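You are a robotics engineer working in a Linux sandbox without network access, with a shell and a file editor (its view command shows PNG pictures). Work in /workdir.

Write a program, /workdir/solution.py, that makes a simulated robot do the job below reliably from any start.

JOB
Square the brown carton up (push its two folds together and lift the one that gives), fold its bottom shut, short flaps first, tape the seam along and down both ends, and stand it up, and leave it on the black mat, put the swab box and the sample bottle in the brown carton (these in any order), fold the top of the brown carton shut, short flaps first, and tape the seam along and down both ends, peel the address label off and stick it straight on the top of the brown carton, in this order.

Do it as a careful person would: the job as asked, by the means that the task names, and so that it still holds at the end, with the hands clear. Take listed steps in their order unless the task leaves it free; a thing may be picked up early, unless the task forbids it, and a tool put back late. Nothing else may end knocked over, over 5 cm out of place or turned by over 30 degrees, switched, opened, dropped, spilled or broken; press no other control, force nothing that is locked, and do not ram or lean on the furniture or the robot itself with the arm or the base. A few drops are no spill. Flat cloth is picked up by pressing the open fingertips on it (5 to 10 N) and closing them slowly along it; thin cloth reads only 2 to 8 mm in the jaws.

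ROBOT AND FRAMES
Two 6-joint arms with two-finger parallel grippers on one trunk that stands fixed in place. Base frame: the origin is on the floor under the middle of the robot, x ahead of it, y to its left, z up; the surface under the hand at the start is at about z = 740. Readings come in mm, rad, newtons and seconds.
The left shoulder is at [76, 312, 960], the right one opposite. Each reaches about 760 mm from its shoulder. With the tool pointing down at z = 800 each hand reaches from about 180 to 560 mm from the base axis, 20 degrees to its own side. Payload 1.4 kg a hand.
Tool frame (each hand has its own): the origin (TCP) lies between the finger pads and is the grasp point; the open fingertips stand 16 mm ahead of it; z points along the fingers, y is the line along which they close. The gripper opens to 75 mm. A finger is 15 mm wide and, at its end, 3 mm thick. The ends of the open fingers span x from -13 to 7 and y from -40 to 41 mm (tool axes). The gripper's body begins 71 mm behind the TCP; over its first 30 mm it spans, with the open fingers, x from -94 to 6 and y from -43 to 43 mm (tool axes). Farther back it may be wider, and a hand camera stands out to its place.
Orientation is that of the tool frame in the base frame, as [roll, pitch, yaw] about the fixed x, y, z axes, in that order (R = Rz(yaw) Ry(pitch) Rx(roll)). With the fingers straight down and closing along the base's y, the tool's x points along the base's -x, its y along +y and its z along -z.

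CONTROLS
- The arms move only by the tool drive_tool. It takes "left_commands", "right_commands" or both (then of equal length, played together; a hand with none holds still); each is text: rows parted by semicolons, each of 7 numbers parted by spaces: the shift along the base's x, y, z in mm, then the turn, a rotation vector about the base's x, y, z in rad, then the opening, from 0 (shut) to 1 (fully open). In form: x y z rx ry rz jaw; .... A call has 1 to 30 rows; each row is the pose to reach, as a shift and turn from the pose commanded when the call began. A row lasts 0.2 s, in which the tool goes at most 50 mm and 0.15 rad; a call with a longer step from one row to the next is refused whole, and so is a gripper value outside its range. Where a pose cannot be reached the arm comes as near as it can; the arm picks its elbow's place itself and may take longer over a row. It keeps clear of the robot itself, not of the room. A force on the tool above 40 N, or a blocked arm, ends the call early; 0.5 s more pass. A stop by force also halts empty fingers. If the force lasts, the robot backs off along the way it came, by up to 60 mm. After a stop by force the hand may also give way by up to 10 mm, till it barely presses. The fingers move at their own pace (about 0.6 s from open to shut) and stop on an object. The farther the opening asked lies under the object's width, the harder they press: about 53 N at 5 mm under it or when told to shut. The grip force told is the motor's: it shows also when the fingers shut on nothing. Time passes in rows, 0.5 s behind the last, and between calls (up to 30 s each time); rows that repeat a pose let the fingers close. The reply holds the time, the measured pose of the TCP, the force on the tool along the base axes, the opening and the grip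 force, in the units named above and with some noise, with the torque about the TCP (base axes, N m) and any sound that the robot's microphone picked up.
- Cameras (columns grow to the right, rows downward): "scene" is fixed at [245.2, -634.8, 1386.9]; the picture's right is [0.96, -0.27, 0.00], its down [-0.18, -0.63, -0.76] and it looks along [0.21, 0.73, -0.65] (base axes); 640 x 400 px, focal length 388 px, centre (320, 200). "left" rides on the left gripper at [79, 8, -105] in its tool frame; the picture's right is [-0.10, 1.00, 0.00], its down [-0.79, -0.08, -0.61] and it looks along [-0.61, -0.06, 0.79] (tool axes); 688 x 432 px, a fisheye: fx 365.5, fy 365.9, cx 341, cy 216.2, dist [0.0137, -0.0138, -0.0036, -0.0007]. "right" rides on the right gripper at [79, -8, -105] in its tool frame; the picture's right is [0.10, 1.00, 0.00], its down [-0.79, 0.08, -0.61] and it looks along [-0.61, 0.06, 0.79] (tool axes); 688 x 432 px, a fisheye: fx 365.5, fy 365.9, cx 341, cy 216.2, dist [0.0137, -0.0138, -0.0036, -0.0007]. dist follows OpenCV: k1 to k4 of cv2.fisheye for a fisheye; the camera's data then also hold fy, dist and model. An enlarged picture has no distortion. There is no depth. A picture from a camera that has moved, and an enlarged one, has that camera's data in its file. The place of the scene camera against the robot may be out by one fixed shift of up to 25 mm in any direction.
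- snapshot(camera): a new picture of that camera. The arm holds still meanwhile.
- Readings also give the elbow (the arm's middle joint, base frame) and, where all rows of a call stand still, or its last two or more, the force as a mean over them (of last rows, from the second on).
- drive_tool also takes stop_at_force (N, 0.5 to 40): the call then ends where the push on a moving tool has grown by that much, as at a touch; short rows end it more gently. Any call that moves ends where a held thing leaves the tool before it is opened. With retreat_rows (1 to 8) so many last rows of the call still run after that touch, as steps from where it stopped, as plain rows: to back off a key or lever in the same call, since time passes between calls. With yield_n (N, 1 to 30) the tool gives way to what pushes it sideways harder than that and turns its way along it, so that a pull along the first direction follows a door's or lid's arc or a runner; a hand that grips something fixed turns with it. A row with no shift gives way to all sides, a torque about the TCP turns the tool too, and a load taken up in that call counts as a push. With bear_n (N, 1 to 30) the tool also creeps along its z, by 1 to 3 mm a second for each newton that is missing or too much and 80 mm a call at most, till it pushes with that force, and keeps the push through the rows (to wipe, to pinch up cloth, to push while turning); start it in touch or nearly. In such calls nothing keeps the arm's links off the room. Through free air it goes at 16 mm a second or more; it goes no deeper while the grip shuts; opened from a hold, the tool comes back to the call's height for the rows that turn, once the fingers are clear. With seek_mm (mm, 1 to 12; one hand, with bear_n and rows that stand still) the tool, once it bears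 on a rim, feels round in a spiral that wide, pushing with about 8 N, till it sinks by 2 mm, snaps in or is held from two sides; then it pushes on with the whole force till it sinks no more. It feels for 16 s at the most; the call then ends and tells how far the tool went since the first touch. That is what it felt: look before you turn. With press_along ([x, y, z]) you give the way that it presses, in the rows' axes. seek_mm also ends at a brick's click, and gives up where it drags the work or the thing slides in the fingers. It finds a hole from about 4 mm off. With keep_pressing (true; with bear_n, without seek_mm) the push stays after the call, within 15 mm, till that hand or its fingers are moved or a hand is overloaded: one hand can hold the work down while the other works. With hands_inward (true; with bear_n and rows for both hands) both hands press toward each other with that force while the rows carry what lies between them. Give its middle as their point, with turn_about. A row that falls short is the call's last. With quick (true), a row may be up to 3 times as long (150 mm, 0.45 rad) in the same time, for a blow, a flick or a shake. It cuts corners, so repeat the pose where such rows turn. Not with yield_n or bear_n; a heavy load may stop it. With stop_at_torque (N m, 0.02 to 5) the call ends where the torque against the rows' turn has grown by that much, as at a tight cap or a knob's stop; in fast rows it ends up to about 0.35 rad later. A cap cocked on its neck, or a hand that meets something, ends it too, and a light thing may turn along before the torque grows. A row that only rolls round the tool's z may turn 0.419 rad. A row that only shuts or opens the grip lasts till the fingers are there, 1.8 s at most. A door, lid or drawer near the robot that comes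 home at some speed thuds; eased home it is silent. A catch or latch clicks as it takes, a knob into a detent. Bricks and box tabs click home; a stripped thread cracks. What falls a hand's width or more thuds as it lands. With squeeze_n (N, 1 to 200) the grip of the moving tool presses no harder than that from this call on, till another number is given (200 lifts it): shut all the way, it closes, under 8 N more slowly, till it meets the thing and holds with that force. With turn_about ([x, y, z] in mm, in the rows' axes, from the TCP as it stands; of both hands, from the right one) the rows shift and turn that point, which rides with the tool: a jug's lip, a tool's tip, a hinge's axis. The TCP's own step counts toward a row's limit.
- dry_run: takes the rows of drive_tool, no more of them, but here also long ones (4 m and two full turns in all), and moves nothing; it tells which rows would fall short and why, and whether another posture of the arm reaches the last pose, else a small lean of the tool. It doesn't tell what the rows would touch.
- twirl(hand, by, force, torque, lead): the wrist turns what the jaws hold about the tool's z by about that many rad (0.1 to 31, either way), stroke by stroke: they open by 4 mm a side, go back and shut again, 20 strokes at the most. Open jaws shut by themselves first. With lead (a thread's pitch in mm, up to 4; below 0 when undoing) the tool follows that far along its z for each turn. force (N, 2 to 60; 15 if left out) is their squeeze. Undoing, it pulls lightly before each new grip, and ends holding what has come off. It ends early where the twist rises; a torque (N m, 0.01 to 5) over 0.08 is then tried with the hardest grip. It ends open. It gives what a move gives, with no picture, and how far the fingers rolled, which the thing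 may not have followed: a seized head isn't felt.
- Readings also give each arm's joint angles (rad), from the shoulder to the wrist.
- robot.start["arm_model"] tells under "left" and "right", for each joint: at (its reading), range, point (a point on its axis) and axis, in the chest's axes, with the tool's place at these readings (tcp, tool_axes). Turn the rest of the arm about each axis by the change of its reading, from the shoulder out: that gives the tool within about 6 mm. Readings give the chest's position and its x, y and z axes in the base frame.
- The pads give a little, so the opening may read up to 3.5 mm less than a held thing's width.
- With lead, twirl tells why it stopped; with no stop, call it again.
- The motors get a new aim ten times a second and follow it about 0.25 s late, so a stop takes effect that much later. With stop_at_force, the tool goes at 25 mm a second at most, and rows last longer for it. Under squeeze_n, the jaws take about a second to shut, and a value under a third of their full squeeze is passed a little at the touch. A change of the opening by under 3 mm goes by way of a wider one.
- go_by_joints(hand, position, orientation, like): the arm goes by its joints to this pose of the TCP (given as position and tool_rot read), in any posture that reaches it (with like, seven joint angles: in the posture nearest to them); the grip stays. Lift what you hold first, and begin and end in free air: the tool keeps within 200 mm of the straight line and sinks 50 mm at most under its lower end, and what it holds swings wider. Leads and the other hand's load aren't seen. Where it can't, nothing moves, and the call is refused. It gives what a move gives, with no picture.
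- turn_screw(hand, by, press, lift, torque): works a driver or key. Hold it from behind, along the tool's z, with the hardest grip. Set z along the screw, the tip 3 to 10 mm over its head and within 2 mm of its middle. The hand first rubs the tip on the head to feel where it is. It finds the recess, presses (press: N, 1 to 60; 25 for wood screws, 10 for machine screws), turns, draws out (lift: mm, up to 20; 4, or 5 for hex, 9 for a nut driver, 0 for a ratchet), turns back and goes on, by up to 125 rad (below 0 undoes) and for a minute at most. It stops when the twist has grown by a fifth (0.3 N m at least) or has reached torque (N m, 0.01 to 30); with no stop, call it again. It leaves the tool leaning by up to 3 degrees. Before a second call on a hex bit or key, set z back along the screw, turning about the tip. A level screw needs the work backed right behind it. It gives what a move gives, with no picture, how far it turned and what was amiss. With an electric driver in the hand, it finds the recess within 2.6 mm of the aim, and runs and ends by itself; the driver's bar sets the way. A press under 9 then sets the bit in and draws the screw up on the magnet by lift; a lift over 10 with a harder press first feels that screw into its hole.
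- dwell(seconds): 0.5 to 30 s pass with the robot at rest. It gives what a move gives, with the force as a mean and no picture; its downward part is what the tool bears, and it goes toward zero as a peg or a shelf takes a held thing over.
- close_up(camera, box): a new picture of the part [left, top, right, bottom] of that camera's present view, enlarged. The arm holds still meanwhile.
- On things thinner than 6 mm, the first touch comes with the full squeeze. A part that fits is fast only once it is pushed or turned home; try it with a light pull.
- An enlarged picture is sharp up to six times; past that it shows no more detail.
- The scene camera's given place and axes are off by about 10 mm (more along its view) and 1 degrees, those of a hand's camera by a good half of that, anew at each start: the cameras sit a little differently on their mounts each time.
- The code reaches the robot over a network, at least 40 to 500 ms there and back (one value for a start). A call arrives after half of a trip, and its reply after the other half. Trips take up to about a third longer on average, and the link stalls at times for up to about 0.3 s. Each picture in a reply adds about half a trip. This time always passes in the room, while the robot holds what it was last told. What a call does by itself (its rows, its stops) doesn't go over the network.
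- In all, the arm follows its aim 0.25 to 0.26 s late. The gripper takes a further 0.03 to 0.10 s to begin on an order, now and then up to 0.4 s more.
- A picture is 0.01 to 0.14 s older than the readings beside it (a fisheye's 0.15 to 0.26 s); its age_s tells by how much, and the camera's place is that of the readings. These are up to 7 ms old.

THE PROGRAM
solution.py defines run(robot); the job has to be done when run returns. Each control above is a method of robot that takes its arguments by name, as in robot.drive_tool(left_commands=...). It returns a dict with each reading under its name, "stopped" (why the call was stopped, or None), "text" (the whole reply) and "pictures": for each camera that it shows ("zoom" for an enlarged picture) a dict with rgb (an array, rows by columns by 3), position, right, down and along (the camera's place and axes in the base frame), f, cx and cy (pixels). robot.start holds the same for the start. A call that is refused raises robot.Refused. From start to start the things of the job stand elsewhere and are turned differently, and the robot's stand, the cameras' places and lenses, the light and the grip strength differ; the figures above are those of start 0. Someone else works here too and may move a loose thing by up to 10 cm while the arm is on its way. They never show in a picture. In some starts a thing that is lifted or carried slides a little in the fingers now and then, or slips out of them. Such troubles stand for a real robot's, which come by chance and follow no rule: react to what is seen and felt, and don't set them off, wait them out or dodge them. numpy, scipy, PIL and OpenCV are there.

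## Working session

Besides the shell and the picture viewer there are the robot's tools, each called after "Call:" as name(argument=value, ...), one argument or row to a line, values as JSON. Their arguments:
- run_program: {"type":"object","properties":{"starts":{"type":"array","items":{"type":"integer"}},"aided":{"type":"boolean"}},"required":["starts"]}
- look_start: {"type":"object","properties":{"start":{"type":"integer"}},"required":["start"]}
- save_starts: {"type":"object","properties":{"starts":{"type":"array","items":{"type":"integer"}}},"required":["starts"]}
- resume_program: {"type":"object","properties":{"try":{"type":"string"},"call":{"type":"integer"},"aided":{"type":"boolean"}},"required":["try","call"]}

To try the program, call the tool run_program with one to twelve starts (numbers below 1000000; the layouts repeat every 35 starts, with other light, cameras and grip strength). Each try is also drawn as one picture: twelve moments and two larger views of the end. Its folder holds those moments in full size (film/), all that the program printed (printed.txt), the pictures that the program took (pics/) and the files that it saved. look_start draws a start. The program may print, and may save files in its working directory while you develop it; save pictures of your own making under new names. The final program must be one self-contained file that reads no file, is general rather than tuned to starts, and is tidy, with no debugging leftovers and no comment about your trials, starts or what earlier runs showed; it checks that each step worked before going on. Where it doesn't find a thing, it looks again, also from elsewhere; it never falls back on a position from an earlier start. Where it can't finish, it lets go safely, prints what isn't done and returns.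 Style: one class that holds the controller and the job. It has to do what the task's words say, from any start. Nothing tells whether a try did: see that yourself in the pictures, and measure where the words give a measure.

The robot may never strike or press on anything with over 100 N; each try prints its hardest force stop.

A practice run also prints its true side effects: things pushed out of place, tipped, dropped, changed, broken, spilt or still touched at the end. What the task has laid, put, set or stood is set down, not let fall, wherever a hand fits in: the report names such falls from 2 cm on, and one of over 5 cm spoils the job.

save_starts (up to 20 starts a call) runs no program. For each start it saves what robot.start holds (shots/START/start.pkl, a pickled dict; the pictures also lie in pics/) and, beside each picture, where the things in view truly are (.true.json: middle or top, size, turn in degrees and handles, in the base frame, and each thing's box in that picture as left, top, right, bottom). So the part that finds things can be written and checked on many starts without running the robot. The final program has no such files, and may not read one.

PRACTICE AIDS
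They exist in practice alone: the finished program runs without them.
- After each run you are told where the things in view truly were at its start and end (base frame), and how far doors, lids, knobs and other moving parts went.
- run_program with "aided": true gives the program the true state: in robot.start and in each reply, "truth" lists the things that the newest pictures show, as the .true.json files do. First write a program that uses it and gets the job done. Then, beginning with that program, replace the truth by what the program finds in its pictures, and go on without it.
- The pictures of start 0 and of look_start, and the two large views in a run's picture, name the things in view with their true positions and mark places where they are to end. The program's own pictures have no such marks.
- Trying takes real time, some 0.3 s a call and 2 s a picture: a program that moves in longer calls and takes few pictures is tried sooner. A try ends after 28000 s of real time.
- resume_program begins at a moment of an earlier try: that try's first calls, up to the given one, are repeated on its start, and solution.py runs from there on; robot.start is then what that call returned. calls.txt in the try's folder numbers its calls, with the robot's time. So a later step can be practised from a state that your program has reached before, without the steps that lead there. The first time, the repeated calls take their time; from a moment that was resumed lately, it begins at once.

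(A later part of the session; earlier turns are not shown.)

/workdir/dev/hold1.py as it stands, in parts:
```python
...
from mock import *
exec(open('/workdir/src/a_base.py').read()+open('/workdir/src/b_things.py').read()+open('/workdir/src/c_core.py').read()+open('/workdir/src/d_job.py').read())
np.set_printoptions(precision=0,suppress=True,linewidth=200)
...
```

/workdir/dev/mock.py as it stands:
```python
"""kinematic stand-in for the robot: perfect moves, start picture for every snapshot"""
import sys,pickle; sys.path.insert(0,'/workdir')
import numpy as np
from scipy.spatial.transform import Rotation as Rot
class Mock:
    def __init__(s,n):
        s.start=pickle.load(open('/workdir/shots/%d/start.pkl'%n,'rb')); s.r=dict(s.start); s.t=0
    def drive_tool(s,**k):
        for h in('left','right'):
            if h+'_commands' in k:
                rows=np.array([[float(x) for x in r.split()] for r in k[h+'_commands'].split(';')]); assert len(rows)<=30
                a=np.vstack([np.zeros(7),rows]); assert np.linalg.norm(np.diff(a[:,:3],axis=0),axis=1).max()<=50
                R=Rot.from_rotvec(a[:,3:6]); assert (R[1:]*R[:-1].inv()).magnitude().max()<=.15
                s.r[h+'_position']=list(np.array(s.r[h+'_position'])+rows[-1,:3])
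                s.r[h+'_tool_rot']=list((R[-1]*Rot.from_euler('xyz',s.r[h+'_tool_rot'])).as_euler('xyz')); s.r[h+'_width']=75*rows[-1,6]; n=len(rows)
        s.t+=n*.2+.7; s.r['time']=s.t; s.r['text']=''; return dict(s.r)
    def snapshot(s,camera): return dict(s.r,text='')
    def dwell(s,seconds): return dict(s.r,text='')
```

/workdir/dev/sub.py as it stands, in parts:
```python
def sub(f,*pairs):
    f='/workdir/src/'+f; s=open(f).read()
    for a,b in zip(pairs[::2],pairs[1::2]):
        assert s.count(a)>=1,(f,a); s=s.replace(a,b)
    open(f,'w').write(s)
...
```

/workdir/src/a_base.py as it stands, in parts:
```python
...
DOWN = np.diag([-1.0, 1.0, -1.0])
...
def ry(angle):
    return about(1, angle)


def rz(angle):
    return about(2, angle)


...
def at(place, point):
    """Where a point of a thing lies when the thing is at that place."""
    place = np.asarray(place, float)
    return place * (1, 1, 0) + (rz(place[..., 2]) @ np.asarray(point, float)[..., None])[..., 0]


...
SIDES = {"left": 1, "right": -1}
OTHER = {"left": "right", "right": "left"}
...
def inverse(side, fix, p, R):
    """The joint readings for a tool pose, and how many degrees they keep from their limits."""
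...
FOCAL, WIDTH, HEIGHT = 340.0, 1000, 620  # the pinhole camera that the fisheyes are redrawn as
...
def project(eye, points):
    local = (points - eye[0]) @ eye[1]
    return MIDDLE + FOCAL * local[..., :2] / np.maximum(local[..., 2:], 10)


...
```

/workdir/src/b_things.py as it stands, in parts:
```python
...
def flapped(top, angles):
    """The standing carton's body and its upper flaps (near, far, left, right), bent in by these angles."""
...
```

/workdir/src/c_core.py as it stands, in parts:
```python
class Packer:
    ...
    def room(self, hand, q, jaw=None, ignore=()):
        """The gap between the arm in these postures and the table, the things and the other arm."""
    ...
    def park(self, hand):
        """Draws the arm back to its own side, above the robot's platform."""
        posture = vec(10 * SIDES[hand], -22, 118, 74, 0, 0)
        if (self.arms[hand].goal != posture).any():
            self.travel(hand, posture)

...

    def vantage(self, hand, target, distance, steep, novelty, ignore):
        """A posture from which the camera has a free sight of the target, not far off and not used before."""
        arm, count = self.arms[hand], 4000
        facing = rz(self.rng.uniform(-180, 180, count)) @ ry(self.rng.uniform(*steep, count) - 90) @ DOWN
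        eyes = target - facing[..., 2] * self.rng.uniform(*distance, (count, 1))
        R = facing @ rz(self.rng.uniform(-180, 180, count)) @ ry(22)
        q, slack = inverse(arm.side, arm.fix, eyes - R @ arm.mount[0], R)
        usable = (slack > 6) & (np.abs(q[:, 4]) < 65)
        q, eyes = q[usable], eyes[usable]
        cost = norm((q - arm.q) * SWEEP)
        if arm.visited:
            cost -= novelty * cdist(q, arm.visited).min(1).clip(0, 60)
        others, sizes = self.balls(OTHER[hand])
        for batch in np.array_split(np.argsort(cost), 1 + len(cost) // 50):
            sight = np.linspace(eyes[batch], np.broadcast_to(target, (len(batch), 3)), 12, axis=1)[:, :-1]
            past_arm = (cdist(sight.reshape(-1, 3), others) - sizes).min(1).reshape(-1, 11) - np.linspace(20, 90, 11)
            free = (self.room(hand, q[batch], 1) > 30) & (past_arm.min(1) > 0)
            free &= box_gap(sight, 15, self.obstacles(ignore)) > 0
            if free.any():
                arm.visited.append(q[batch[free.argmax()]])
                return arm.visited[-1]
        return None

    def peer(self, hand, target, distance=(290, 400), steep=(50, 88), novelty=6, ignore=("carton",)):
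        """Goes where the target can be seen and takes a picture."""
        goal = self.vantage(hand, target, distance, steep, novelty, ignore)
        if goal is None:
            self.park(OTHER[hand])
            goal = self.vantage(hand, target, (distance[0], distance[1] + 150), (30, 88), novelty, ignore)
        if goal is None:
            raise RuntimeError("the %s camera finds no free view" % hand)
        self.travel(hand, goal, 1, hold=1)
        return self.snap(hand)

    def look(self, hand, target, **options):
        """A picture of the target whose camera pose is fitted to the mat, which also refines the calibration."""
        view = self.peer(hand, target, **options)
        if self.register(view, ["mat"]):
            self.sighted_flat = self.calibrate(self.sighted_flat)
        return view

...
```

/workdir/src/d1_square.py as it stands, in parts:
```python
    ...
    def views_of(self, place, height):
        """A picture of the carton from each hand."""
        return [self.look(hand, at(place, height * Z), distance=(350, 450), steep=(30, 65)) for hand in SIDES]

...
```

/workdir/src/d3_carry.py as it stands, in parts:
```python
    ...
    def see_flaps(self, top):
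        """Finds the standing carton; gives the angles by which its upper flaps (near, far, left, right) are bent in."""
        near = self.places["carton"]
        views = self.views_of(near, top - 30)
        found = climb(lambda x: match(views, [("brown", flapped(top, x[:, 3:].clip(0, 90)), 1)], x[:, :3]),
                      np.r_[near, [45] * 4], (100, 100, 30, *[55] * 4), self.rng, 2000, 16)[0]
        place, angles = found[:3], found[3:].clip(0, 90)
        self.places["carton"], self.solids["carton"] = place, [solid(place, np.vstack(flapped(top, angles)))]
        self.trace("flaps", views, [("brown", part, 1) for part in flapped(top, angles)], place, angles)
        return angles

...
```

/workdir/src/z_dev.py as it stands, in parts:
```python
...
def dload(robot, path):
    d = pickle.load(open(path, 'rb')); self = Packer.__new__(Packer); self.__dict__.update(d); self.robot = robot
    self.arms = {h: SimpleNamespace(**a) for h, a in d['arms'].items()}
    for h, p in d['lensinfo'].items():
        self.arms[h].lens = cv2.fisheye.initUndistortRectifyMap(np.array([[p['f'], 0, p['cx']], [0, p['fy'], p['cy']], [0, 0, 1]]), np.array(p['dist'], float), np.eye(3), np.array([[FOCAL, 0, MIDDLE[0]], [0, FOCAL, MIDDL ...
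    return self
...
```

```bash
cd /workdir && cat src/d0_survey.py src/d1_square.py src/d2_pick.py
```

```text
    # ------------------------------------------------------------------------- the survey

    def furnish(self, margin=0):
        """Places the furniture round the mat."""
        for name, corners in FURNITURE.items():
            middle, half, axes = solid(self.places["mat"], corners)
            self.solids[name] = [(middle, half + (margin, margin, 0), axes)]

    def survey(self):
        """Calibrates both arms on the flat carton and the mat."""
        view = self.develop("right", self.robot.start["pictures"]["right"])
        for heading in (0, 25, -25, None):
            flat = self.fit([view], "flat", (420, -50, 0), (250, 250, 90))[0]
            right, seen = fill([view], SHAPES["flat"], flat)
            if right > 0.75 and seen > 0.3:
                break
            if heading is None:
                raise RuntimeError("the flat carton is not in sight")
            self.travel("right", aim((280, -200 + 4 * heading, 990), rz(heading) @ ry(-12) @ DOWN, 1), hold=1)
            view = self.snap("right")
        self.places["mat"], self.places["flat"] = flat * (1, 1, 0), flat
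        self.furnish(70)
        self.solids["things"] = [solid(flat * (1, 1, 0), block(600, 900, TABLE, 830))]
        views = []
        for hand in ("right", "left"):
            self.park(OTHER[hand])
            for count in range(9):
                view = self.peer(hand, at(self.places["flat"], 750 * Z), (330, 450), (45, 88), 25, ["things"])
                self.place_on_flat(view)
                views.append(view)
                if count >= 3:
                    self.find_apexes(hand, [view for view in views if view.hand == hand])
                if self.register(view, ["flat"], (14, 7, 4), (12, 3)):
                    self.places["flat"] = self.calibrate(self.places["flat"])
                if self.arms[hand].apexes is not None:
                    break
        for view in views:
            view.eye = self.eye(view.hand, view.q)
        self.places["mat"] = self.fit(views, "mat", self.places["flat"] * (1, 1, 0), (130, 130, 3))[0]
        for _ in range(2):
            self.sightings = []
            placed = [view for view in views if self.register(view, ["mat", "flat"], (12, 6, 3), (6, 1.5))]
            if len(placed) < 5:
                raise RuntimeError("the mat's edges are not clear in the pictures")
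            self.places["flat"] = self.sighted_flat = self.calibrate(self.places["flat"])
            for view in views:
                view.eye = self.eye(view.hand, view.q)
        self.furnish()
        self.places["flat"] = self.right_way_round(views, self.places["flat"])
        for hand, side in SIDES.items():
            views.append(self.look(hand, at(self.places["mat"], (40, 270 * side, 770)), ignore=["things"]))
        for name, (_, middle, spread) in HAUNTS.items():
            self.note(name, self.fit(views, name, self.places["mat"] + middle, spread, 4000)[0])
        self.homes = dict(self.places)
        del self.solids["things"]
        self.note("carton", self.places["flat"], "flat")
        self.places["carton"] = at(self.places["flat"], 70 * Y) + self.places["flat"] * Z
        self.views = views

    @staticmethod
    def right_way_round(views, flat):
        """Of the flat carton's two headings, the one that has the slots between its upper flaps at its left."""
        def slots(place):
            lines = grid(np.arange(22, 39, 2), np.r_[-112:-59:4, 60:113:4], [751])[:, (1, 0, 2)].reshape(9, -1, 3)
            depth = 0
            for view in views:
                pixels = project(view.eye, at(place, lines)).clip(-1, WIDTH)
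                clear = sample(view.hidden.astype(np.float32), pixels).max(0) == 0
                light = sample(view.light, pixels)[:, clear].sum(1)
                depth += np.median(light) - light.min()
            return depth

        return max((vec(*flat[:2], wrap(flat[2] + turn)) for turn in (0, 180)), key=slots)

    def place_on_flat(self, view):
        """Turns a picture's camera pose until the flat carton's silhouette fits."""
        local = (at(self.places["flat"], SHAPES["flat"][0][1]) - view.eye[0]) @ view.eye[1]
        toward = unit(local.mean(0))

        def score(changes):
            moved = (local - changes[:, None, 3:] * toward) @ spin(changes[:, :3])
            return cover(view, "brown", project((ZERO, np.eye(3)), moved[:, None]))

        change = climb(score, np.zeros(4), (10, 10, 10, 30), self.rng)[0]
        view.eye = view.eye[0] + view.eye[1] @ toward * change[3], view.eye[1] @ spin(change[:3])

    # ------------------------------------------------------------------------- squaring

    def clear_of_things(self, place, points, ignore=()):
        """The gap between points of the carton at these places and the other things."""
        return box_gap(at(place[..., None, :], points), 0, self.obstacles(("carton", *ignore)))

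    def views_of(self, place, height):
        """A picture of the carton from each hand."""
        return [self.look(hand, at(place, height * Z), distance=(350, 450), steep=(30, 65)) for hand in SIDES]

    def see_tube(self, near, *shapes):
        """Finds the untaped carton; gives its place, the angle by which it is open, and which shape it has."""
        views = self.views_of(near, 790 if not shapes else 840)
        fits = {shape: climb(lambda x: match(views, [("brown", shape(x[:, 3:].clip(0, 135)), 1)], x[:, :3]),
                             np.r_[near, 65], (100, 100, 30, 68), self.rng, 3000, 13)
                for shape in shapes or [lying_tube]}
        shape = max(fits, key=lambda shape: fits[shape][1])
        place, angle = fits[shape][0][:3], fits[shape][0][3].clip(0, 135)
        self.places["carton"], self.solids["carton"] = place, [solid(place, shape(angle))]
        self.trace(shape.__name__, views, [("brown", shape(angle), 1)], place, angle)
        return place, angle, shape

    def squaring_leeway(self, x, y, yaw, along, pitch, left_lean, right_lean):
        place = vec(x, y, yaw)

        def tip(side, y, z, lean):
            return on(place, vec(along, y, z), leaning(side, pitch, lean), 0)

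        ways = {"left": [tip(1, END + 16, 745, left_lean)],
                "right": [tip(-1, -258, 745, right_lean), tip(-1, -58, 872, 10)]}
        for hand, side in SIDES.items():
            ways[hand].append(pinch(place, side, vec(-38, 0, 790), 25, 20))
        walls = np.vstack([grid(np.linspace(-120, 120, 7), [y], [z]) for y, z in ((-243, 748), (END, 748), (130, 815))])
        on_table = x - (self.places["mat"][0] - 95)
        return np.minimum(self.leeway(ways, ["carton"]), np.minimum(self.clear_of_things(place, walls), on_table + 25))

    def squaring_hands(self, place):
        """Where along the folds the tips push, the hands' pitch and leans, and the leeway that this leaves."""
        return self.choose(lambda *hands: self.squaring_leeway(*(place + 0 * hands[0][:, None]).T, *hands),
                           *SQUARING_HANDS, 14)

    def align_flat(self, place):
        """Drags the flat carton until it can be opened where it lies; gives its place."""
        mat = self.places["mat"]
        bounds = (*place[:2], 0), (mat[0] - 70, mat[1] - 60, -18), (mat[0] + 90, mat[1] + 170, 18)
        site, best = self.choose(self.squaring_leeway, *np.hstack([bounds, SQUARING_HANDS]), 20)
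        for drags in range(12):
            leeway = self.squaring_hands(place)[1]
            self.trace("site", site, best, place, leeway)
            if abs(place[2]) < 20 and leeway > min(10, best - 3) - drags:
                return place
            place = self.see_tube(self.drag(place, site[:3]))[0]
        raise RuntimeError("the flat carton does not come to a place where it can be opened")

    def drag(self, place, site):
        """Slides the flat carton toward a site under both hands' fingertips; gives where it should then be."""
        start, site = (at(spot, (0, -70, 0)) + spot * Z for spot in (place, site))
        outline = np.vstack([rim(*FLAT_SIZE, 748)[0][::5], SHAPES["flat"][0][1][:4]])
        tight = max(0, 15 - self.clear_of_things(start, outline))

        def tips(side, goal, pitch, lean, share, z=753, force=0):
            line = (start + share * (goal - start)) * (1, 1, 0) + (share - 0.5) * (goal - start) * Z
            return aim(at(line, (0, 90 * side, z)), leaning(side, pitch, lean), 0, -force * Z)

        def leeway(x, y, yaw, pitch, lean):
            goal = vec(x, y, yaw)
            ways = both(lambda side: [tips(side, goal, pitch, lean, share) for share in (0, 1)])
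            gaps = [self.clear_of_things(start + share * (goal - start), outline) + tight * (1 - share)
                    for share in (0.25, 0.5, 0.75, 1)]
            return np.minimum(self.leeway(ways, ["carton"]), np.min(gaps, 0))

        low, high = start - (120, 120, 45), start + (120, 120, 45)
        *goal, pitch, lean = self.choose(leeway, (*site.clip(low, high), 10, 12), (*low, 5, 10), (*high, 45, 45), 12)[0]
        goal = np.array(goal)
        self.trace("drag", start, goal, pitch, lean)
        self.bring(**both(lambda side: tips(side, goal, pitch, lean, 0, 790)))
        self.move(10, 1, **both(lambda side: [tips(side, goal, pitch, lean, 0, force=force) for force in (0, 5)]))
        self.move(10, 2, **both(lambda side: [tips(side, goal, pitch, lean, share, force=5)
                                              for share in (0.25, 0.5, 0.75, 1, 1.1)]))
        self.move(15, **both(lambda side: tips(side, goal, pitch, lean, 1.1, 790)))
        return at(goal, (0, 70, 0)) + goal * Z

    def square(self):
        """Opens the flat carton and bends its walls past square, so that they spring back to square."""
        place, angle, _ = self.see_tube(self.places["carton"])
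        for higher in (0, -1.5, 1.5, 0, -2.5):
            if angle > 78:
                return
            if angle < 25:
                place = self.align_flat(place)
            self.open_tube(place, angle if angle > 12 else 0, higher)
            place, angle, _ = self.see_tube(place)
        if angle <= 78:
            raise RuntimeError("the carton does not stay open")

    def open_tube(self, place, angle, higher):
        """Pushes the two folds together, lifts the one that gives, then squeezes on until the walls are past square.

        The flat carton gives only where the edges of both fingertips bear on the creases, between the two boards.
        """
        along, pitch, *leans = self.squaring_hands(place)[0]
        levels = np.array([745.0, 745.0])

        def squeeze(angle, push, tilt=0, rise=0, off=0, down=0):
            """Both folds, the carton being open by that angle and tilted up at its left."""
            slope = angle - tilt
            left = vec(along, -96 + 200 * cos(tilt) + off - rise ** 2 / 400, levels[0] + 200 * sin(tilt) + rise)
            right = vec(along, -104 - 140 * cos(slope) - off, levels[1] + 140 * sin(slope) - angle / 20)
            force = push * unit(right - left)
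            return {"left": on(place, left, leaning(1, pitch, leans[0]), 0, force - down * Z),
                    "right": on(place, right, leaning(-1, pitch, max(10, leans[1] - angle / 4)), 0, -force - down * Z)}

        def arc(*angles):
            return [squeeze(angle, np.interp(angle, (30, 50, 70, 90), (13, 8.5, 6.5, 5))) for angle in angles]

        def play(*stages, hold=1):
            """Gives the distance between the fingertips."""
            self.move(8, hold, **{hand: [stage[hand] for stage in stages] for hand in SIDES})
            return norm(self.where("left") - self.where("right"))

        def amiss(span, angle):
            """By how much the fingertips are farther apart than the folds should be."""
            return span - shut + 340 - np.hypot(200 + 140 * cos(angle), 140 * sin(angle))

        beside, shut = squeeze(angle, 0, off=12), 337
        self.bring(**{hand: shifted(target, 45 * Z) for hand, target in beside.items()})
        self.reach(**{hand: shifted(target, 10 * Z) for hand, target in beside.items()})
        if angle == 0:
            play(squeeze(0, 0, off=12, down=8), hold=2)
            tips = np.array([self.where(hand) for hand in SIDES])
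            steps = (MAT_TOP - TABLE) * (np.abs(tips[:, 1] - self.places["mat"][1]) > MAT_SIZE[1] / 2 - 3)
            rises = np.array([3.8, 8 + higher]) - 5 * sin(np.array(leans)) - 6 * sin(pitch)
            levels = np.minimum(tips[:, 2] + steps, 744.5) + np.maximum(rises, 1.2)
            self.trace("floor", along, pitch, leans, steps, list(levels * 10))
            for off in (12, 12, 7, 2, -3):
                play(squeeze(0, 0, off=off))
                self.trace("near", off)
                levels += [1.2 * (norm(self.lag(hand)) > 7) for hand in SIDES]
                for hand in SIDES:
                    self.trim(hand, touching=rz(place[2]) @ Y, gain=0.7)
            shut = play(squeeze(0, 5), squeeze(0, 12))
            self.trace("touch", shut)
            play(squeeze(0, 12, rise=20), squeeze(0, 25, rise=28), squeeze(0, 26, rise=40), hold=3)
            self.trace("lift")
            span = play(squeeze(0, 17, rise=50), squeeze(10, 16, rise=25), squeeze(20, 15), *arc(35), hold=2)
            self.trace("rock", span, amiss(span, 35))
            if not -14 < amiss(span, 35) < 8:
                play(squeeze(20, 8), squeeze(8, 6), squeeze(0, 3), squeeze(0, 0, off=15))
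                return
        else:
            play(beside, squeeze(angle, 5))
        for step in range(max(50, int(angle) // 20 * 20 + 30), 111, 20):
            span = play(*arc(step - 10, step))
            self.trace("arc", step, amiss(span, step))
            if step < 60 and amiss(span, step) < -18:
                play(squeeze(step, 0, off=20))
                return
        play(squeeze(122, 6, 8), squeeze(134, 6, 16), hold=35)
        self.trace("over")
        play(squeeze(122, 3, 8), squeeze(110, 2), squeeze(98, 1), squeeze(86, 0), squeeze(84, 0, off=12))
        self.trace("off")

    # ------------------------------------------------------------------------- picking and placing

    def locate(self, hand, name):
        """Finds a thing anew in the hand's view, or else from elsewhere; tells whether the hand is still over it."""
        before, view = self.places[name], self.snap(hand)
        turn, shape = min(HAUNTS[name][2][2], 90), SHAPES[name]
        for count, spread in enumerate((130, 150, 300, 450)):
            for far in (25, spread):
                place = self.fit([view], name, before, (far, far, turn * far / spread), 2000)[0]
                right, seen = fill([view], shape[:2], place)[0], fill([view], shape[:1], place)[1]
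                self.trace("locate " + name, [view], name, place, place - before, right, seen)
                if right > (0.7 if far < spread else 0.6) and seen > 0.3:
                    self.note(name, place)
                    return count == 0 and (np.abs(place - before) < (20, 20, 12)).all()
            view = self.look(hand, at(before, 770 * Z), novelty=25, ignore=[name])
        raise RuntimeError("the %s is not in sight" % name)

    def pick(self, hand, name, plan):
        """Picks a thing up; the plan gives the TCP and the tool's axes in the thing's frame."""
        opening, squeeze, width = GRIPS[name]
        self.park(OTHER[hand])
        for _ in range(6):
            point, R = plan()

            def grasp(height):
                return over(on(self.places[name], point, R, opening, point=ZERO), SIDES[hand], height)

            self.travel(hand, grasp(100), hold=1)
            if not self.locate(hand, name):
                continue
            self.reach(within=3, **{hand: grasp(45)})
            if not self.locate(hand, name):
                continue
            self.reach(12, 2, **{hand: grasp(0)})
            found = self.grip(hand, 0, squeeze)
            self.trace("grip " + name, found)
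            if abs(found - width) < 6:
                self.take(hand, name, point, R)
                self.move(12, **{hand: shifted(grasp(0), 35 * Z, 0)})
                return
            self.grip(hand, opening)
            self.move(**{hand: grasp(60)})
        raise RuntimeError("the %s cannot be gripped" % name)

    def take(self, hand, name, point, R):
        """From now on the thing counts as a part of the hand."""
        arm = self.arms[hand]
        arm.held, arm.cargo = (name, point, R), np.c_[(BALLS[name][:, :3] - point) @ R, BALLS[name][:, 3]]
        arm.weight, arm.balance = GUN_WEIGHT * (name == "gun"), (GUN_BALANCE - point) @ R
        if name != "label":
            del self.solids[name]

    def release(self, hand, jaw):
        arm = self.arms[hand]
        arm.held, arm.cargo, arm.weight = None, np.zeros((0, 4)), 0
        self.drive({hand: [self.order(hand, arm.goal)]}, {hand: [arm.jaw]}, 1)
        self.grip(hand, jaw)

    def put(self, hand, place):
        """Sets what the hand holds down on the table."""
        name, point, R = self.arms[hand].held
        target = on(place, point, R, point=ZERO)
        self.travel(hand, shifted(target, 35 * Z))
        self.reach(within=4, **{hand: shifted(target, 16 * Z)})
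        self.move(6, 1, **{hand: shifted(target, -2 * Z)})
        self.release(hand, GRIPS[name][0])
        self.move(20, **{hand: [shifted(target, 30 * Z), over(target, SIDES[hand], 70)]})
        self.note(name, place)
        self.trace("put " + name, place)

    def grasp_leeway(self, hand, name, place, point, R):
        grasp = on(place, point, R, GRIPS[name][0], point=ZERO)
        return self.leeway({hand: [grasp, shifted(grasp, 35 * Z), over(grasp, SIDES[hand], 100)]}, [name])

    def free_spot(self, name, place):
        """The gap that a thing at these places has to all else, and to the table's edges."""
        mat, balls = self.places["mat"], BALLS[name]
        gap = box_gap(at(place[..., None, :], balls[:, :3]), balls[:, 3], self.obstacles([name]))
        return np.minimum(gap, np.minimum(place[..., 0] - mat[0] + 125, mat[1] + 345 - place[..., 1]))

    def plan_stage(self, grips):
        """A spot near the gun's own where the right hand can take it in these ways, out of the carton's way."""
        mat, home = self.places["mat"], self.homes["gun"]
        way = np.linspace(self.places["carton"], self.taping_site(), 3)
        self.solids["site"] = [solid(place, block(235, 2 * END, TABLE, 790)) for place in way]
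        self.solids["site"].append(solid(way[-1], block(2 * SIDE, 2 * END, TABLE, 956)))

        def leeway(x, y, yaw):
            place = vec(x, y, yaw)
            return np.min([self.free_spot("gun", place)]
                          + [self.grasp_leeway("right", "gun", place, *grip) for grip in grips], 0)

        plans = [self.choose(leeway, (*home[:2], 60 * way), (mat[0] - 90, mat[1] - 480, 80 * way - 45),
                             (mat[0] + 190, mat[1] - 200, 80 * way + 45), 22) for way in (1, -1)]
        del self.solids["site"]
        self.trace("plan", *plans)
        return max(plans, key=lambda plan: min(plan[1], 20))[0]

    def butt_grip(self):
        """The grip on the gun's butt, pitched as far as the arm needs in order to reach the gun's own place."""
        def grip(pitch):
            return BY_THE_BUTT[0], leaning(-1, pitch, 0)

        return grip(self.choose(lambda pitch: self.grasp_leeway("right", "gun", self.homes["gun"], *grip(pitch)),
                                [0], [0], [30], 15)[0][0])

    def stage_gun(self):
        """Turns the gun round on the table, so that the hand can take it by the neck."""
        def plan():
            self.homes["gun"] = self.places["gun"]
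            return self.butt_grip()

        self.pick("right", "gun", plan)
        self.homes["gun"] = self.places["gun"]
        self.stage = self.plan_stage([self.arms["right"].held[1:], BY_THE_NECK])
        self.put("right", self.stage)

    def return_gun(self):
        self.pick("right", "gun", self.butt_grip)
        self.put("right", self.homes["gun"])
        self.locate("right", "gun")
        if (np.abs(self.places["gun"] - self.homes["gun"]) > (25, 25, 18)).any():
            raise RuntimeError("the tape gun is not back in its place")
```

```bash
cd /workdir && cat src/d5_tape.py src/d6_load.py src/hook.py; cat dev/q4.py dev/ld.py dev/sub.py
```

```text
    # ------------------------------------------------------------------------- taping

    def roller(self, y, z, slant, force=ZERO):
        """The gun's roller over the carton's seam; at a slant of 90 the gun hangs straight down."""
        return on(self.places["carton"], vec(0, y, z), rx(90 - slant) @ leaning(-1, 90, 0), None, force, ROLLER)

    def roll(self, y, z, slant, press=ZERO, pull=ZERO, speed=7):
        """Moves the roller while it presses on the carton and pulls at the tape; gives what was heard."""
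        heard = self.move(speed, 1, right=self.roller(y, z, slant, press + pull))
        self.trace("roll", y, z, slant, self.lag("right", ROLLER), np.degrees(self.pose("right").R[:, 2] @ rz(self.places["carton"][2]))[1:], heard)
        self.trim("right", ROLLER, rz(self.places["carton"][2]) @ unit(press), 0.6)
        return heard

    def hold_down(self, target, hints=()):
        """Presses the left hand's tips on the carton; gives the way by which it came."""
        way = self.travel("left", shifted(target, 65 * Z), hints=hints)
        self.reach(within=3, left=shifted(target, 55 * Z))
        self.move(8, 2, left=[target, pressing(target, -22 * Z)])
        self.trace("hold", self.lag("left"))
        return way

    def tape(self, top):
        """Runs one strip up the right end, along the seam and down the left end, and cuts it."""
        self.pick("right", "gun", lambda: BY_THE_NECK)
        self.travel("right", self.roller(-END - 45, top - 50, 62))
        hold = on(self.places["carton"], top * Z, rz(-90) @ leaning(1, 45, 0), 0.9)
        self.hold_down(hold)
        self.tape_up(top)
        self.move(12, left=[hold, shifted(hold, 30 * Z)])
        self.travel("left", vec(25, -15, 105, 78, 0, 0), 0)
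        slant = self.tape_along(top)
        self.tape_down(top, slant)
        self.put("right", self.stage)

    def tape_up(self, top):
        """Sticks the tape to the right end, rolls up it, and lifts the roller over the edge onto the seam."""
        wall, level = -END - ROLLER_RADIUS, top + ROLLER_RADIUS
        for _ in range(2):
            self.roll(wall - 20, top - 56, 62, speed=15)
        for force in (5.5, 7, 8.5):
            self.roll(wall, top - 56, 62, force * Y, speed=5)
            if "rip" in self.roll(wall, top - 36, 62, force * Y, Z, 5):
                break
        else:
            raise RuntimeError("the tape does not stick")
        self.roll(wall, top - 13, 62, 5.5 * Y, 1.5 * Z, 5)
        self.roll(wall - 2, top, 62, speed=5)
        self.roll(wall - 2, level + 10, 62)
        self.roll(14 - END, level + 10, 62)
        self.roll(16 - END, level, 62, -5 * Z, 0.5 * Y, 5)
        if "rip" not in self.roll(45 - END, level, 62, -7 * Z, 1.5 * Y):
            raise RuntimeError("the tape does not follow the roller")

    def tape_along(self, top):
        """Rolls along the seam and past the far edge; gives the slant for the way down."""
        level = top + ROLLER_RADIUS
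        slants = np.arange(170, 134, -5.0)
        slack = np.min([self.joints("right", self.roller(END + 15, z, slants))[1] for z in (level, top - 70)], 0)
        slant = slants[np.argmax(np.minimum(slack, 7))]
        for y, now in zip(np.linspace(75 - END, END - 12, 5), (75, 90, 105, 120, 130)):
            heard = self.roll(y, level, now, -7 * Z, 1.5 * Y, 10)
        if "rip" not in heard:
            raise RuntimeError("the tape does not follow the roller")
        self.roll(END - 10, level + 5, 135)
        self.roll(END + 22, level + 5, 140)
        self.roll(END + 22, top - 10, slant)
        return slant

    def tape_down(self, top, slant):
        """Rolls down the left end while the left arm reaches over the right one and holds the carton; then cuts."""
        place, wall = self.places["carton"], END + ROLLER_RADIUS

        def hold(x, y, heading, pitch, roll):
            return on(place, vec(x, y, top), rz(heading) @ leaning(1, pitch, 0) @ rz(roll), 0)

        def leeway(*settings):
            return self.leeway({"left": [hold(*settings), shifted(hold(*settings), 65 * Z)]}, ["carton"], True)

        settings, gap = self.choose(leeway, (0, 0, -40, 35, 0), (-30, -60, -90, 10, -90), (30, 40, 10, 45, 90), 35)
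        self.trace("plan", slant, settings, gap)
        arch = [(a, *rest, 0, 0) for a in (25, -15, -45) for rest in ((-25, 75, 45), (-5, 50, 45), (15, 40, 55))]
        way = self.hold_down(hold(*settings), arch)
        for depth in (13, 28, 45):
            self.roll(wall, top - depth, slant, -5.5 * Y, -2 * Z, 5)
        self.roll(wall + 14, top - 45, slant)
        self.move(12, left=[hold(*settings), shifted(hold(*settings), 65 * Z)])
        self.travel("left", way[0], hints=[*way, *arch])
        self.move(15, right=[self.roller(wall + 25, top - 40, 135), self.roller(wall + 45, top + 60, 110)])

    # ------------------------------------------------------------------------- filling

    @staticmethod
    def stowing(name, place, pitch, low, high):
        """The way of the left hand with a thing, from above the carton's flaps down to its floor."""
        if name == "box":
            stages = ((6, 980, high), (14, 886, (low + high) / 2), (22, 826, low), (22, 786, low))
            return [on(place, vec(x, 0, z + 0.1 * low), ry(-tilt) @ rz(-90) @ leaning(1, pitch, 0), point=ZERO)
                    for x, z, tilt in stages]
        stages = ((-20, 1005, 1), (-28, 915, 0.5), (-35, 870, 0), (-35, 820, 0))
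        return [on(place, vec(x, 0, z), leaning(1, pitch + share * (high - pitch), 0), point=ZERO)
                for x, z, share in stages]

    def stowing_leeway(self, name, *settings):
        return 3 * np.min([self.joints("left", target)[1] for target in self.stowing(name, *settings)], 0)

    def loading_site(self):
        """The free place on the mat, nearest to the taping site, where the left hand reaches down into the carton."""
        mat = self.places["mat"]

        def leeway(x, y, yaw):
            site = vec(x, y, yaw)
            overhang = np.maximum(mat[0] - 66 - x, y - mat[1] - 85)
            return np.min([self.site_leeway(site) - 5, self.stowing_leeway("box", site, 0, 18, 34), 25 - 0.6 * overhang,
                           self.stowing_leeway("bottle", site, 10, 0, 34)], 0)

        site, leeway = self.choose(leeway, self.places["carton"], (mat[0] - 90, mat[1] - 85, -12),
                                   (mat[0] + 66, mat[1] + 120, 8))
        self.trace("plan", site, leeway)
        return site

    @staticmethod
    def item_grip(name, heading, pitch, lean):
        return rz(heading) @ HANDLES[name], rz(heading) @ leaning(1, pitch, lean)

    def plan_grip(self, name, steepest):
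        """The left hand's grip on the box or the bottle: its heading, pitch and lean, and its leeway."""
        place = self.places[name]
        toward = wrap(atan(place[1] - 300, place[0] - 60) - place[2])

        def leeway(*settings):
            return self.grasp_leeway("left", name, place, *self.item_grip(name, *settings))

        if name == "bottle":
            return self.choose(leeway, (toward, 10, 0), (toward - 100, 0, 0), (toward + 100, steepest, 0), 15)
        plans = [self.choose(leeway, (heading, 0, 0), (heading, 0, -24), (heading, steepest, 24), 10)
                 for heading in sorted((0, 180), key=lambda heading: abs(wrap(heading - toward)))]
        return max(plans, key=lambda plan: min(plan[1], 9))

    def pick_item(self, name):
        """Picks the box or the bottle up as upright as the arm can; gives the hand's pitch."""
        def plan():
            settings, leeway = self.plan_grip(name, 12)
            if leeway < 0:
                settings, leeway = self.plan_grip(name, 60)
            self.trace("plan", settings, leeway)
            return self.item_grip(name, *settings)

        self.pick("left", name, plan)
        return np.degrees(np.arcsin(-self.arms["left"].held[2][2, 0]))

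    def gather(self):
        """Brings nearer what stands too far off for an upright grip, before the carton is in the way."""
        for name in HANDLES:
            if self.plan_grip(name, 12)[1] < -10:
                self.pick_item(name)
                self.put("left", self.near_spot())

    def stow(self, name):
        """Puts a thing down in the carton."""
        for _ in range(3):
            pitch = self.pick_item(name)
            if pitch < 13:
                break
            self.put("left", self.near_spot())
        else:
            raise RuntimeError("the %s does not come within reach" % name)
        place = self.places["carton"]
        tilts, leeway = self.choose(lambda *tilts: self.stowing_leeway(name, place, pitch, *tilts),
                                    (10, 20), (8, 10), (22, 40))
        self.trace("plan", tilts, leeway)
        way = self.stowing(name, place, pitch, *tilts)
        self.travel("left", way[0])
        for target in way[:3]:
            self.reach(15, 3, left=target)
            self.trace("stow")
        self.move(6, 2, left=way[3])
        self.trace("down", self.lag("left"))
        self.release("left", 0.72 if name == "box" else 0.66)
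        self.move(15, 1, left=way[2::-1])
        self.trace("out")

    def near_spot(self):
        """A free spot for what the left hand holds, where it can be taken again with an upright grip."""
        mat, (name, point, R) = self.places["mat"], self.arms["left"].held
        upright = rz(atan(R[1, 1], R[0, 1]) - 90) @ leaning(1, 8, 0)

        def leeway(x, y, yaw):
            place = vec(x, y, yaw)
            return np.min([self.free_spot(name, place) - 10]
                          + [self.grasp_leeway("left", name, place, point, axes) for axes in (R, upright)], 0)

        spot, leeway = self.choose(leeway, (430, mat[1] + 280, 0), (280, mat[1] + 245, -180), (520, mat[1] + 340, 180))
        self.trace("plan", spot, leeway)
        return spot

    def fill_carton(self):
        for name in ("box", "bottle"):
            self.stow(name)

RESUME, FIRST, LAST = None, 0, 99
def run(robot):
    sys.stdout = open('log.txt', 'w', buffering=1); t0 = time.process_time()
    if RESUME: self = dload(robot, RESUME)
    else:
        self = Packer(robot); self.n = 0; self.T = {t['name']: t for t in robot.start.get('truth') or []}
        self.lensinfo = {h: {k: v for k, v in robot.start['pictures'][h].items() if k != 'rgb'} for h in SIDES}
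    try:
        for k, (name, step) in enumerate(self.steps()):
            if FIRST <= k <= LAST:
                step(); dsave(self, 'step%d' % k); print('DONE', k, name, 'call', self.n, 'time', self.reply['time'])
                if k == 0: surveyed(self)
    except Exception: print(*traceback.format_exc().splitlines()[-9:], sep='\n')
    print('calls', self.n, 'cpu %.0f' % (time.process_time() - t0), 'time', self.reply['time'])
def surveyed(self):
    V = self.views
    S = [(n, self.places[n]) for n in ('mat', 'flat', 'gun', 'box', 'bottle', 'label')]; draw(self, V, S, 'survey')
    if 'black mat' not in self.T: return
    o = ['mat' + fmt(self.places['mat'] - vec(*self.T['black mat']['top'][:2], 0)), 'flat' + fmt(self.places['flat'] - tplace(self, 'brown carton', (70, 0, 0), 90)), 'apex', *[fmt((a.apexes - project(a.mount, APEXES)).ravel()) if a.apexes is not None else None for a in self.arms.values()]]
    for n, tn, dy in (('gun', 'red tape gun', 0), ('box', 'swab box', 0), ('bottle', 'sample bottle', 0), ('label', 'address label', 90)):
        p = self.places[n]; e = p - tplace(self, tn, dyaw=dy); e[2] = wrap(e[2], 180 if n == 'box' else 360) * (n != 'bottle'); o.append(n + fmt(e))
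    print(*o)
from ld import *
ims=[]
for f in sorted(glob.glob('/workdir/runs/074_start3/k*flaps.pkl')):
    d=unkeep(f); row=[]
    tr=np.array([d.T['brown carton %s top flap'%k][0]['now'] for k in ('back','front','left','right')]).clip(0,90)
    for v in d.V:
        e=evidence(v,'brown'); im=v.rgb[...,::-1].astype('u1').copy(); m=np.dstack([128+127*e]*3).astype('u1')
        for c in flapped(848,tr): cv2.polylines(m,[cv2.convexHull(project(v.eye,at(d.place,c)).round().astype('i4'))],True,(0,255,0),1)
        row+=[im[20:420,250:750],m[20:420,250:750]]
    ims.append(np.hstack(row))
    sc=lambda a:[match([v],[('brown',flapped(848,np.array(a,float)[None]),1)],d.place[None])[0] for v in d.V]
    print(tr,np.round(sc(tr)),np.round(sc([80,tr[1],90,90])))
cv2.imwrite('/workdir/view/a.png',cv2.resize(np.vstack(ims),None,fx=.75,fy=.75))
import sys,glob; sys.path.insert(0,'/workdir/dev')
from mock import *
exec(''.join(open(f).read() for f in sorted(glob.glob('/workdir/src/[a-e]*_*.py')))+open('/workdir/src/z_dev.py').read())
Packer.call=_call
def views(run):
    V=pickle.load(open(glob.glob('/workdir/runs/%s*/views.pkl'%run)[0],'rb'))
    for v in V: v.rgb,v.red,v.yellow,v.light=(x.astype('f4') for x in (v.rgb,v.red,v.yellow,v.light))
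    return V
def sub(f,*pairs):
    f='/workdir/src/'+f; s=open(f).read()
    for a,b in zip(pairs[::2],pairs[1::2]):
        assert s.count(a)>=1,(f,a); s=s.replace(a,b)
    open(f,'w').write(s)
def between(f,a,b,new):
    f='/workdir/src/'+f; s=open(f).read(); i=s.index(a); j=s.index(b,i+1) if b else len(s)
    open(f,'w').write(s[:i]+new+s[j:])
```

```bash
cd /workdir && cat dev/lay.py dev/q2.py | head -60; cat > dev/q5.py <<'E'
from ld import *
self=dload(None,'/workdir/runs/072_start3/step8.pkl')
def area(eye,top,ang,place):
    m=np.zeros((HEIGHT,WIDTH),np.uint8)
    for c in flapped(top,np.array(ang,float)): cv2.fillConvexPoly(m,cv2.convexHull(project(eye,at(place,c)).round().astype('i4')),1)
    return m
rng=np.random.default_rng(0)
for place in ((460,-75,8),(400,-100,3),(475,-35,8)):
  place=np.array(place,float)
  for top in (848,916):
    for hand in SIDES:
      arm=self.arms[hand]; target=at(place,(top-30)*Z); o=[]
      for h in range(0,151,25):
        count=1500
        facing=rz(-arm.side*rng.uniform(h-12,h+12,count))@ry(rng.uniform(30,60,count)-90)@DOWN
        eyes=target-facing[...,2]*rng.uniform(320,450,(count,1))
        R=facing@rz(rng.uniform(-180,180,count))@ry(22)
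        q,slack=inverse(arm.side,arm.fix,eyes-R@arm.mount[0],R)
        ok=(slack>6)&(np.abs(q[:,4])<65); q=q[ok]
        if len(q): q=q[self.room(hand,q,1,['arm'])>30]
        if not len(q): o.append('%d:-'%h); continue
        D=[]
        for k in q[:8]:
            eye=self.eye(hand,k); b=area(eye,top,[52,52,90,90],place)
            D.append([(b!=area(eye,top,a,place)).sum() for a in ([0,52,90,90],[52,0,90,90])])
        o.append('%d:n%d %s'%(h,len(q),np.median(D,0).astype(int)))
      print(place,top,hand,*o)
E
cd dev && python3 q5.py
```

```text
from ld import *
import json
def truth(n):
    T={}
    for f in sorted(glob.glob('/workdir/shots/%d/pics/*.true.json'%n)):
        j=json.load(open(f))
        for t in (j if isinstance(j,list) else j.get('things',[])): T[t['name']]=t
    return T
def lay(n):
    T=truth(n); P=Packer(Mock(n)); P.trace=lambda *a:None; P.n=0; P.T={}
    M=T.get('black mat'); P.places['mat']=vec(*M['top'][:2],0); P.furnish()
    for k,tn,dy in (('gun','red tape gun',0),('box','swab box',0),('bottle','sample bottle',0),('label','address label',90)):
        t=T.get(tn)
        if t: P.note(k,vec(*t['centre'][:2],wrap(t['yaw']+dy) if k!='bottle' else 0))
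        elif k=='gun': P.note(k,P.places['mat']+(29,-310,5))
    t=T.get('brown carton') or dict(centre=[M['top'][0]-5,M['top'][1]+70,0],yaw=-90); P.places['flat']=vec(*(np.array(t['centre'])+rz(t['yaw'])@vec(70,0,0))[:2],wrap(t['yaw']+90))
    P.homes=dict(P.places); return P
if __name__=='__main__':
    for n in range(35):
        try: P=lay(n)
        except Exception as e: print(n,repr(e)); continue
        m=P.places['mat']; print(n,fmt(m[:2]),*[k[:3]+fmt(P.places[k]) for k in('flat','gun','box','bottle','label') if k in P.places])
from lay import *
for n in [0,3,6,12,16,25,31,34]:
    P=lay(n); site=P.taping_site(); P.places['carton']=site
    for top in (916,848):
        out=[]; P.trace=lambda t,*a: out.extend(map(fmt,a[1:]))
        if top==848:
            P.solids.pop('box',0); P.solids.pop('bottle',0)
        P.solids.pop('gun',0)
        if top==916:
            far = P.long_flap("right", top, [0], others=(90, 90))
            near = P.long_flap("left", top, [0], others=(90, 90), beside=P.tip_on(far, 90))
        for hand in SIDES:
            out.append('|')
            folded = P.long_flap(OTHER[hand], top, (-25, 25), 32, (0, 70)); held = P.tip_on(folded, 90)
            flap = P.long_flap(hand, top, folded.hinge[1:2], others=(90, 90), beside=held)
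        print(n,top,*out)
[460. -75.   8.] 848 left 0:n309 [ 2438 10061] 25:n792 [1435 8646] 50:n860 [ 1618 11464] 75:n470 [3596 8772] 100:n117 [8250 2502] 125:n1 [10682  2509] 150:-
[460. -75.   8.] 848 right 0:n671 [ 2150 10539] 25:n982 [ 3251 13592] 50:n810 [1496 9145] 75:n353 [ 1664 10236] 100:n55 [4851 9026] 125:- 150:-
[460. -75.   8.] 916 left 0:n215 [ 3042 10125] 25:n640 [ 2125 14112] 50:n751 [1734 8581] 75:n357 [1875 8234] 100:n64 [8024 4002] 125:- 150:-
[460. -75.   8.] 916 right 0:n479 [ 3057 11676] 25:n820 [ 2432 12125] 50:n604 [ 2334 10391] 75:n189 [ 1855 14757] 100:n19 [ 6158 11023] 125:- 150:-
[ 400. -100.    3.] 848 left 0:n257 [ 2921 11889] 25:n723 [ 1878 10266] 50:n901 [1777 9526] 75:n609 [2626 9501] 100:n189 [4992 3090] 125:n11 [9461 2063] 150:-
[ 400. -100.    3.] 848 right 0:n590 [2609 9583] 25:n979 [ 2589 11453] 50:n850 [1822 9185] 75:n352 [ 1891 11185] 100:n66 [5381 5802] 125:n5 [13151  2534] 150:-
[ 400. -100.    3.] 916 left 0:n137 [2041 8496] 25:n529 [1659 9660] 50:n784 [ 1688 11008] 75:n475 [2758 7468] 100:n139 [6134 3901] 125:n3 [13827  2735] 150:-
[ 400. -100.    3.] 916 right 0:n352 [ 3027 10714] 25:n662 [ 2811 11144] 50:n456 [ 1892 12299] 75:n150 [ 3383 12568] 100:n6 [7288 8934] 125:- 150:-
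[475. -35.   8.] 848 left 0:n453 [ 2149 10702] 25:n845 [1755 8587] 50:n831 [1909 8944] 75:n409 [3123 8524] 100:n91 [7361 1975] 125:- 150:-
[475. -35.   8.] 848 right 0:n601 [ 2565 11770] 25:n922 [ 1760 10930] 50:n801 [ 1886 10327] 75:n364 [ 1407 12668] 100:n62 [6547 7448] 125:- 150:-
[475. -35.   8.] 916 left 0:n267 [2333 9601] 25:n696 [1389 7507] 50:n721 [2252 9330] 75:n273 [2739 8982] 100:n32 [10258  4748] 125:- 150:-
[475. -35.   8.] 916 right 0:n400 [2240 7806] 25:n827 [ 2194 10843] 50:n638 [ 2395 11715] 75:n236 [ 1736 10810] 100:n11 [5613 9396] 125:- 150:-
```

```bash
cd /workdir && python3 - <<'E'
import sys; sys.path.insert(0,'dev')
from sub import *
sub('c_core.py','def vantage(self, hand, target, distance, steep, novelty, ignore):','def vantage(self, hand, target, distance, steep, inward, novelty, ignore):',
'facing = rz(self.rng.uniform(-180, 180, count)) @ ry(','facing = rz(-arm.side * self.rng.uniform(*inward, count)) @ ry(',
'steep=(50, 88), novelty=6,','steep=(50, 88), inward=(-180, 180), novelty=6,',
'goal = self.vantage(hand, target, distance, steep, novelty, ignore)','goal = self.vantage(hand, target, distance, steep, inward, novelty, ignore)',
'''(30, 88), novelty, ignore)''','''(30, 88), (-180, 180), novelty, ignore)''',
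'''        if goal is None:
            self.park(OTHER[hand])
            goal = self.vantage(hand, target, (distance[0], distance[1] + 150), (30, 88), (-180, 180), novelty, ignore)
''','''        if goal is None:
            self.park(OTHER[hand])
            goal = self.vantage(hand, target, (distance[0], distance[1] + 150), (30, 88), inward, novelty, ignore)
''')
sub('d0_survey.py','(330, 450), (45, 88), 25, ["things"])','(330, 450), (45, 88), novelty=25,\n                                 ignore=["things"])')
sub('d1_square.py','''    def views_of(self, place, height):
        """A picture of the carton from each hand."""
        return [self.look(hand, at(place, height * Z), distance=(350, 450), steep=(30, 65)) for hand in SIDES]''',
'''    def views_of(self, place, height, inwards=((-180, 180),) * 2):
        """A picture of the carton from each hand, which faces so many degrees from ahead toward the other's side."""
        return [self.look(hand, at(place, height * Z), distance=(350, 450), steep=(30, 65), inward=inward)
                for hand, inward in zip(SIDES, inwards)]''')
sub('d3_carry.py','views = self.views_of(near, top - 30)','views = self.views_of(near, top - 30, ((98, 135), (-10, 60)))')
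E
./res 072_start3 9 11
```

```text
072_start3 call 240
1908 solution.py
```

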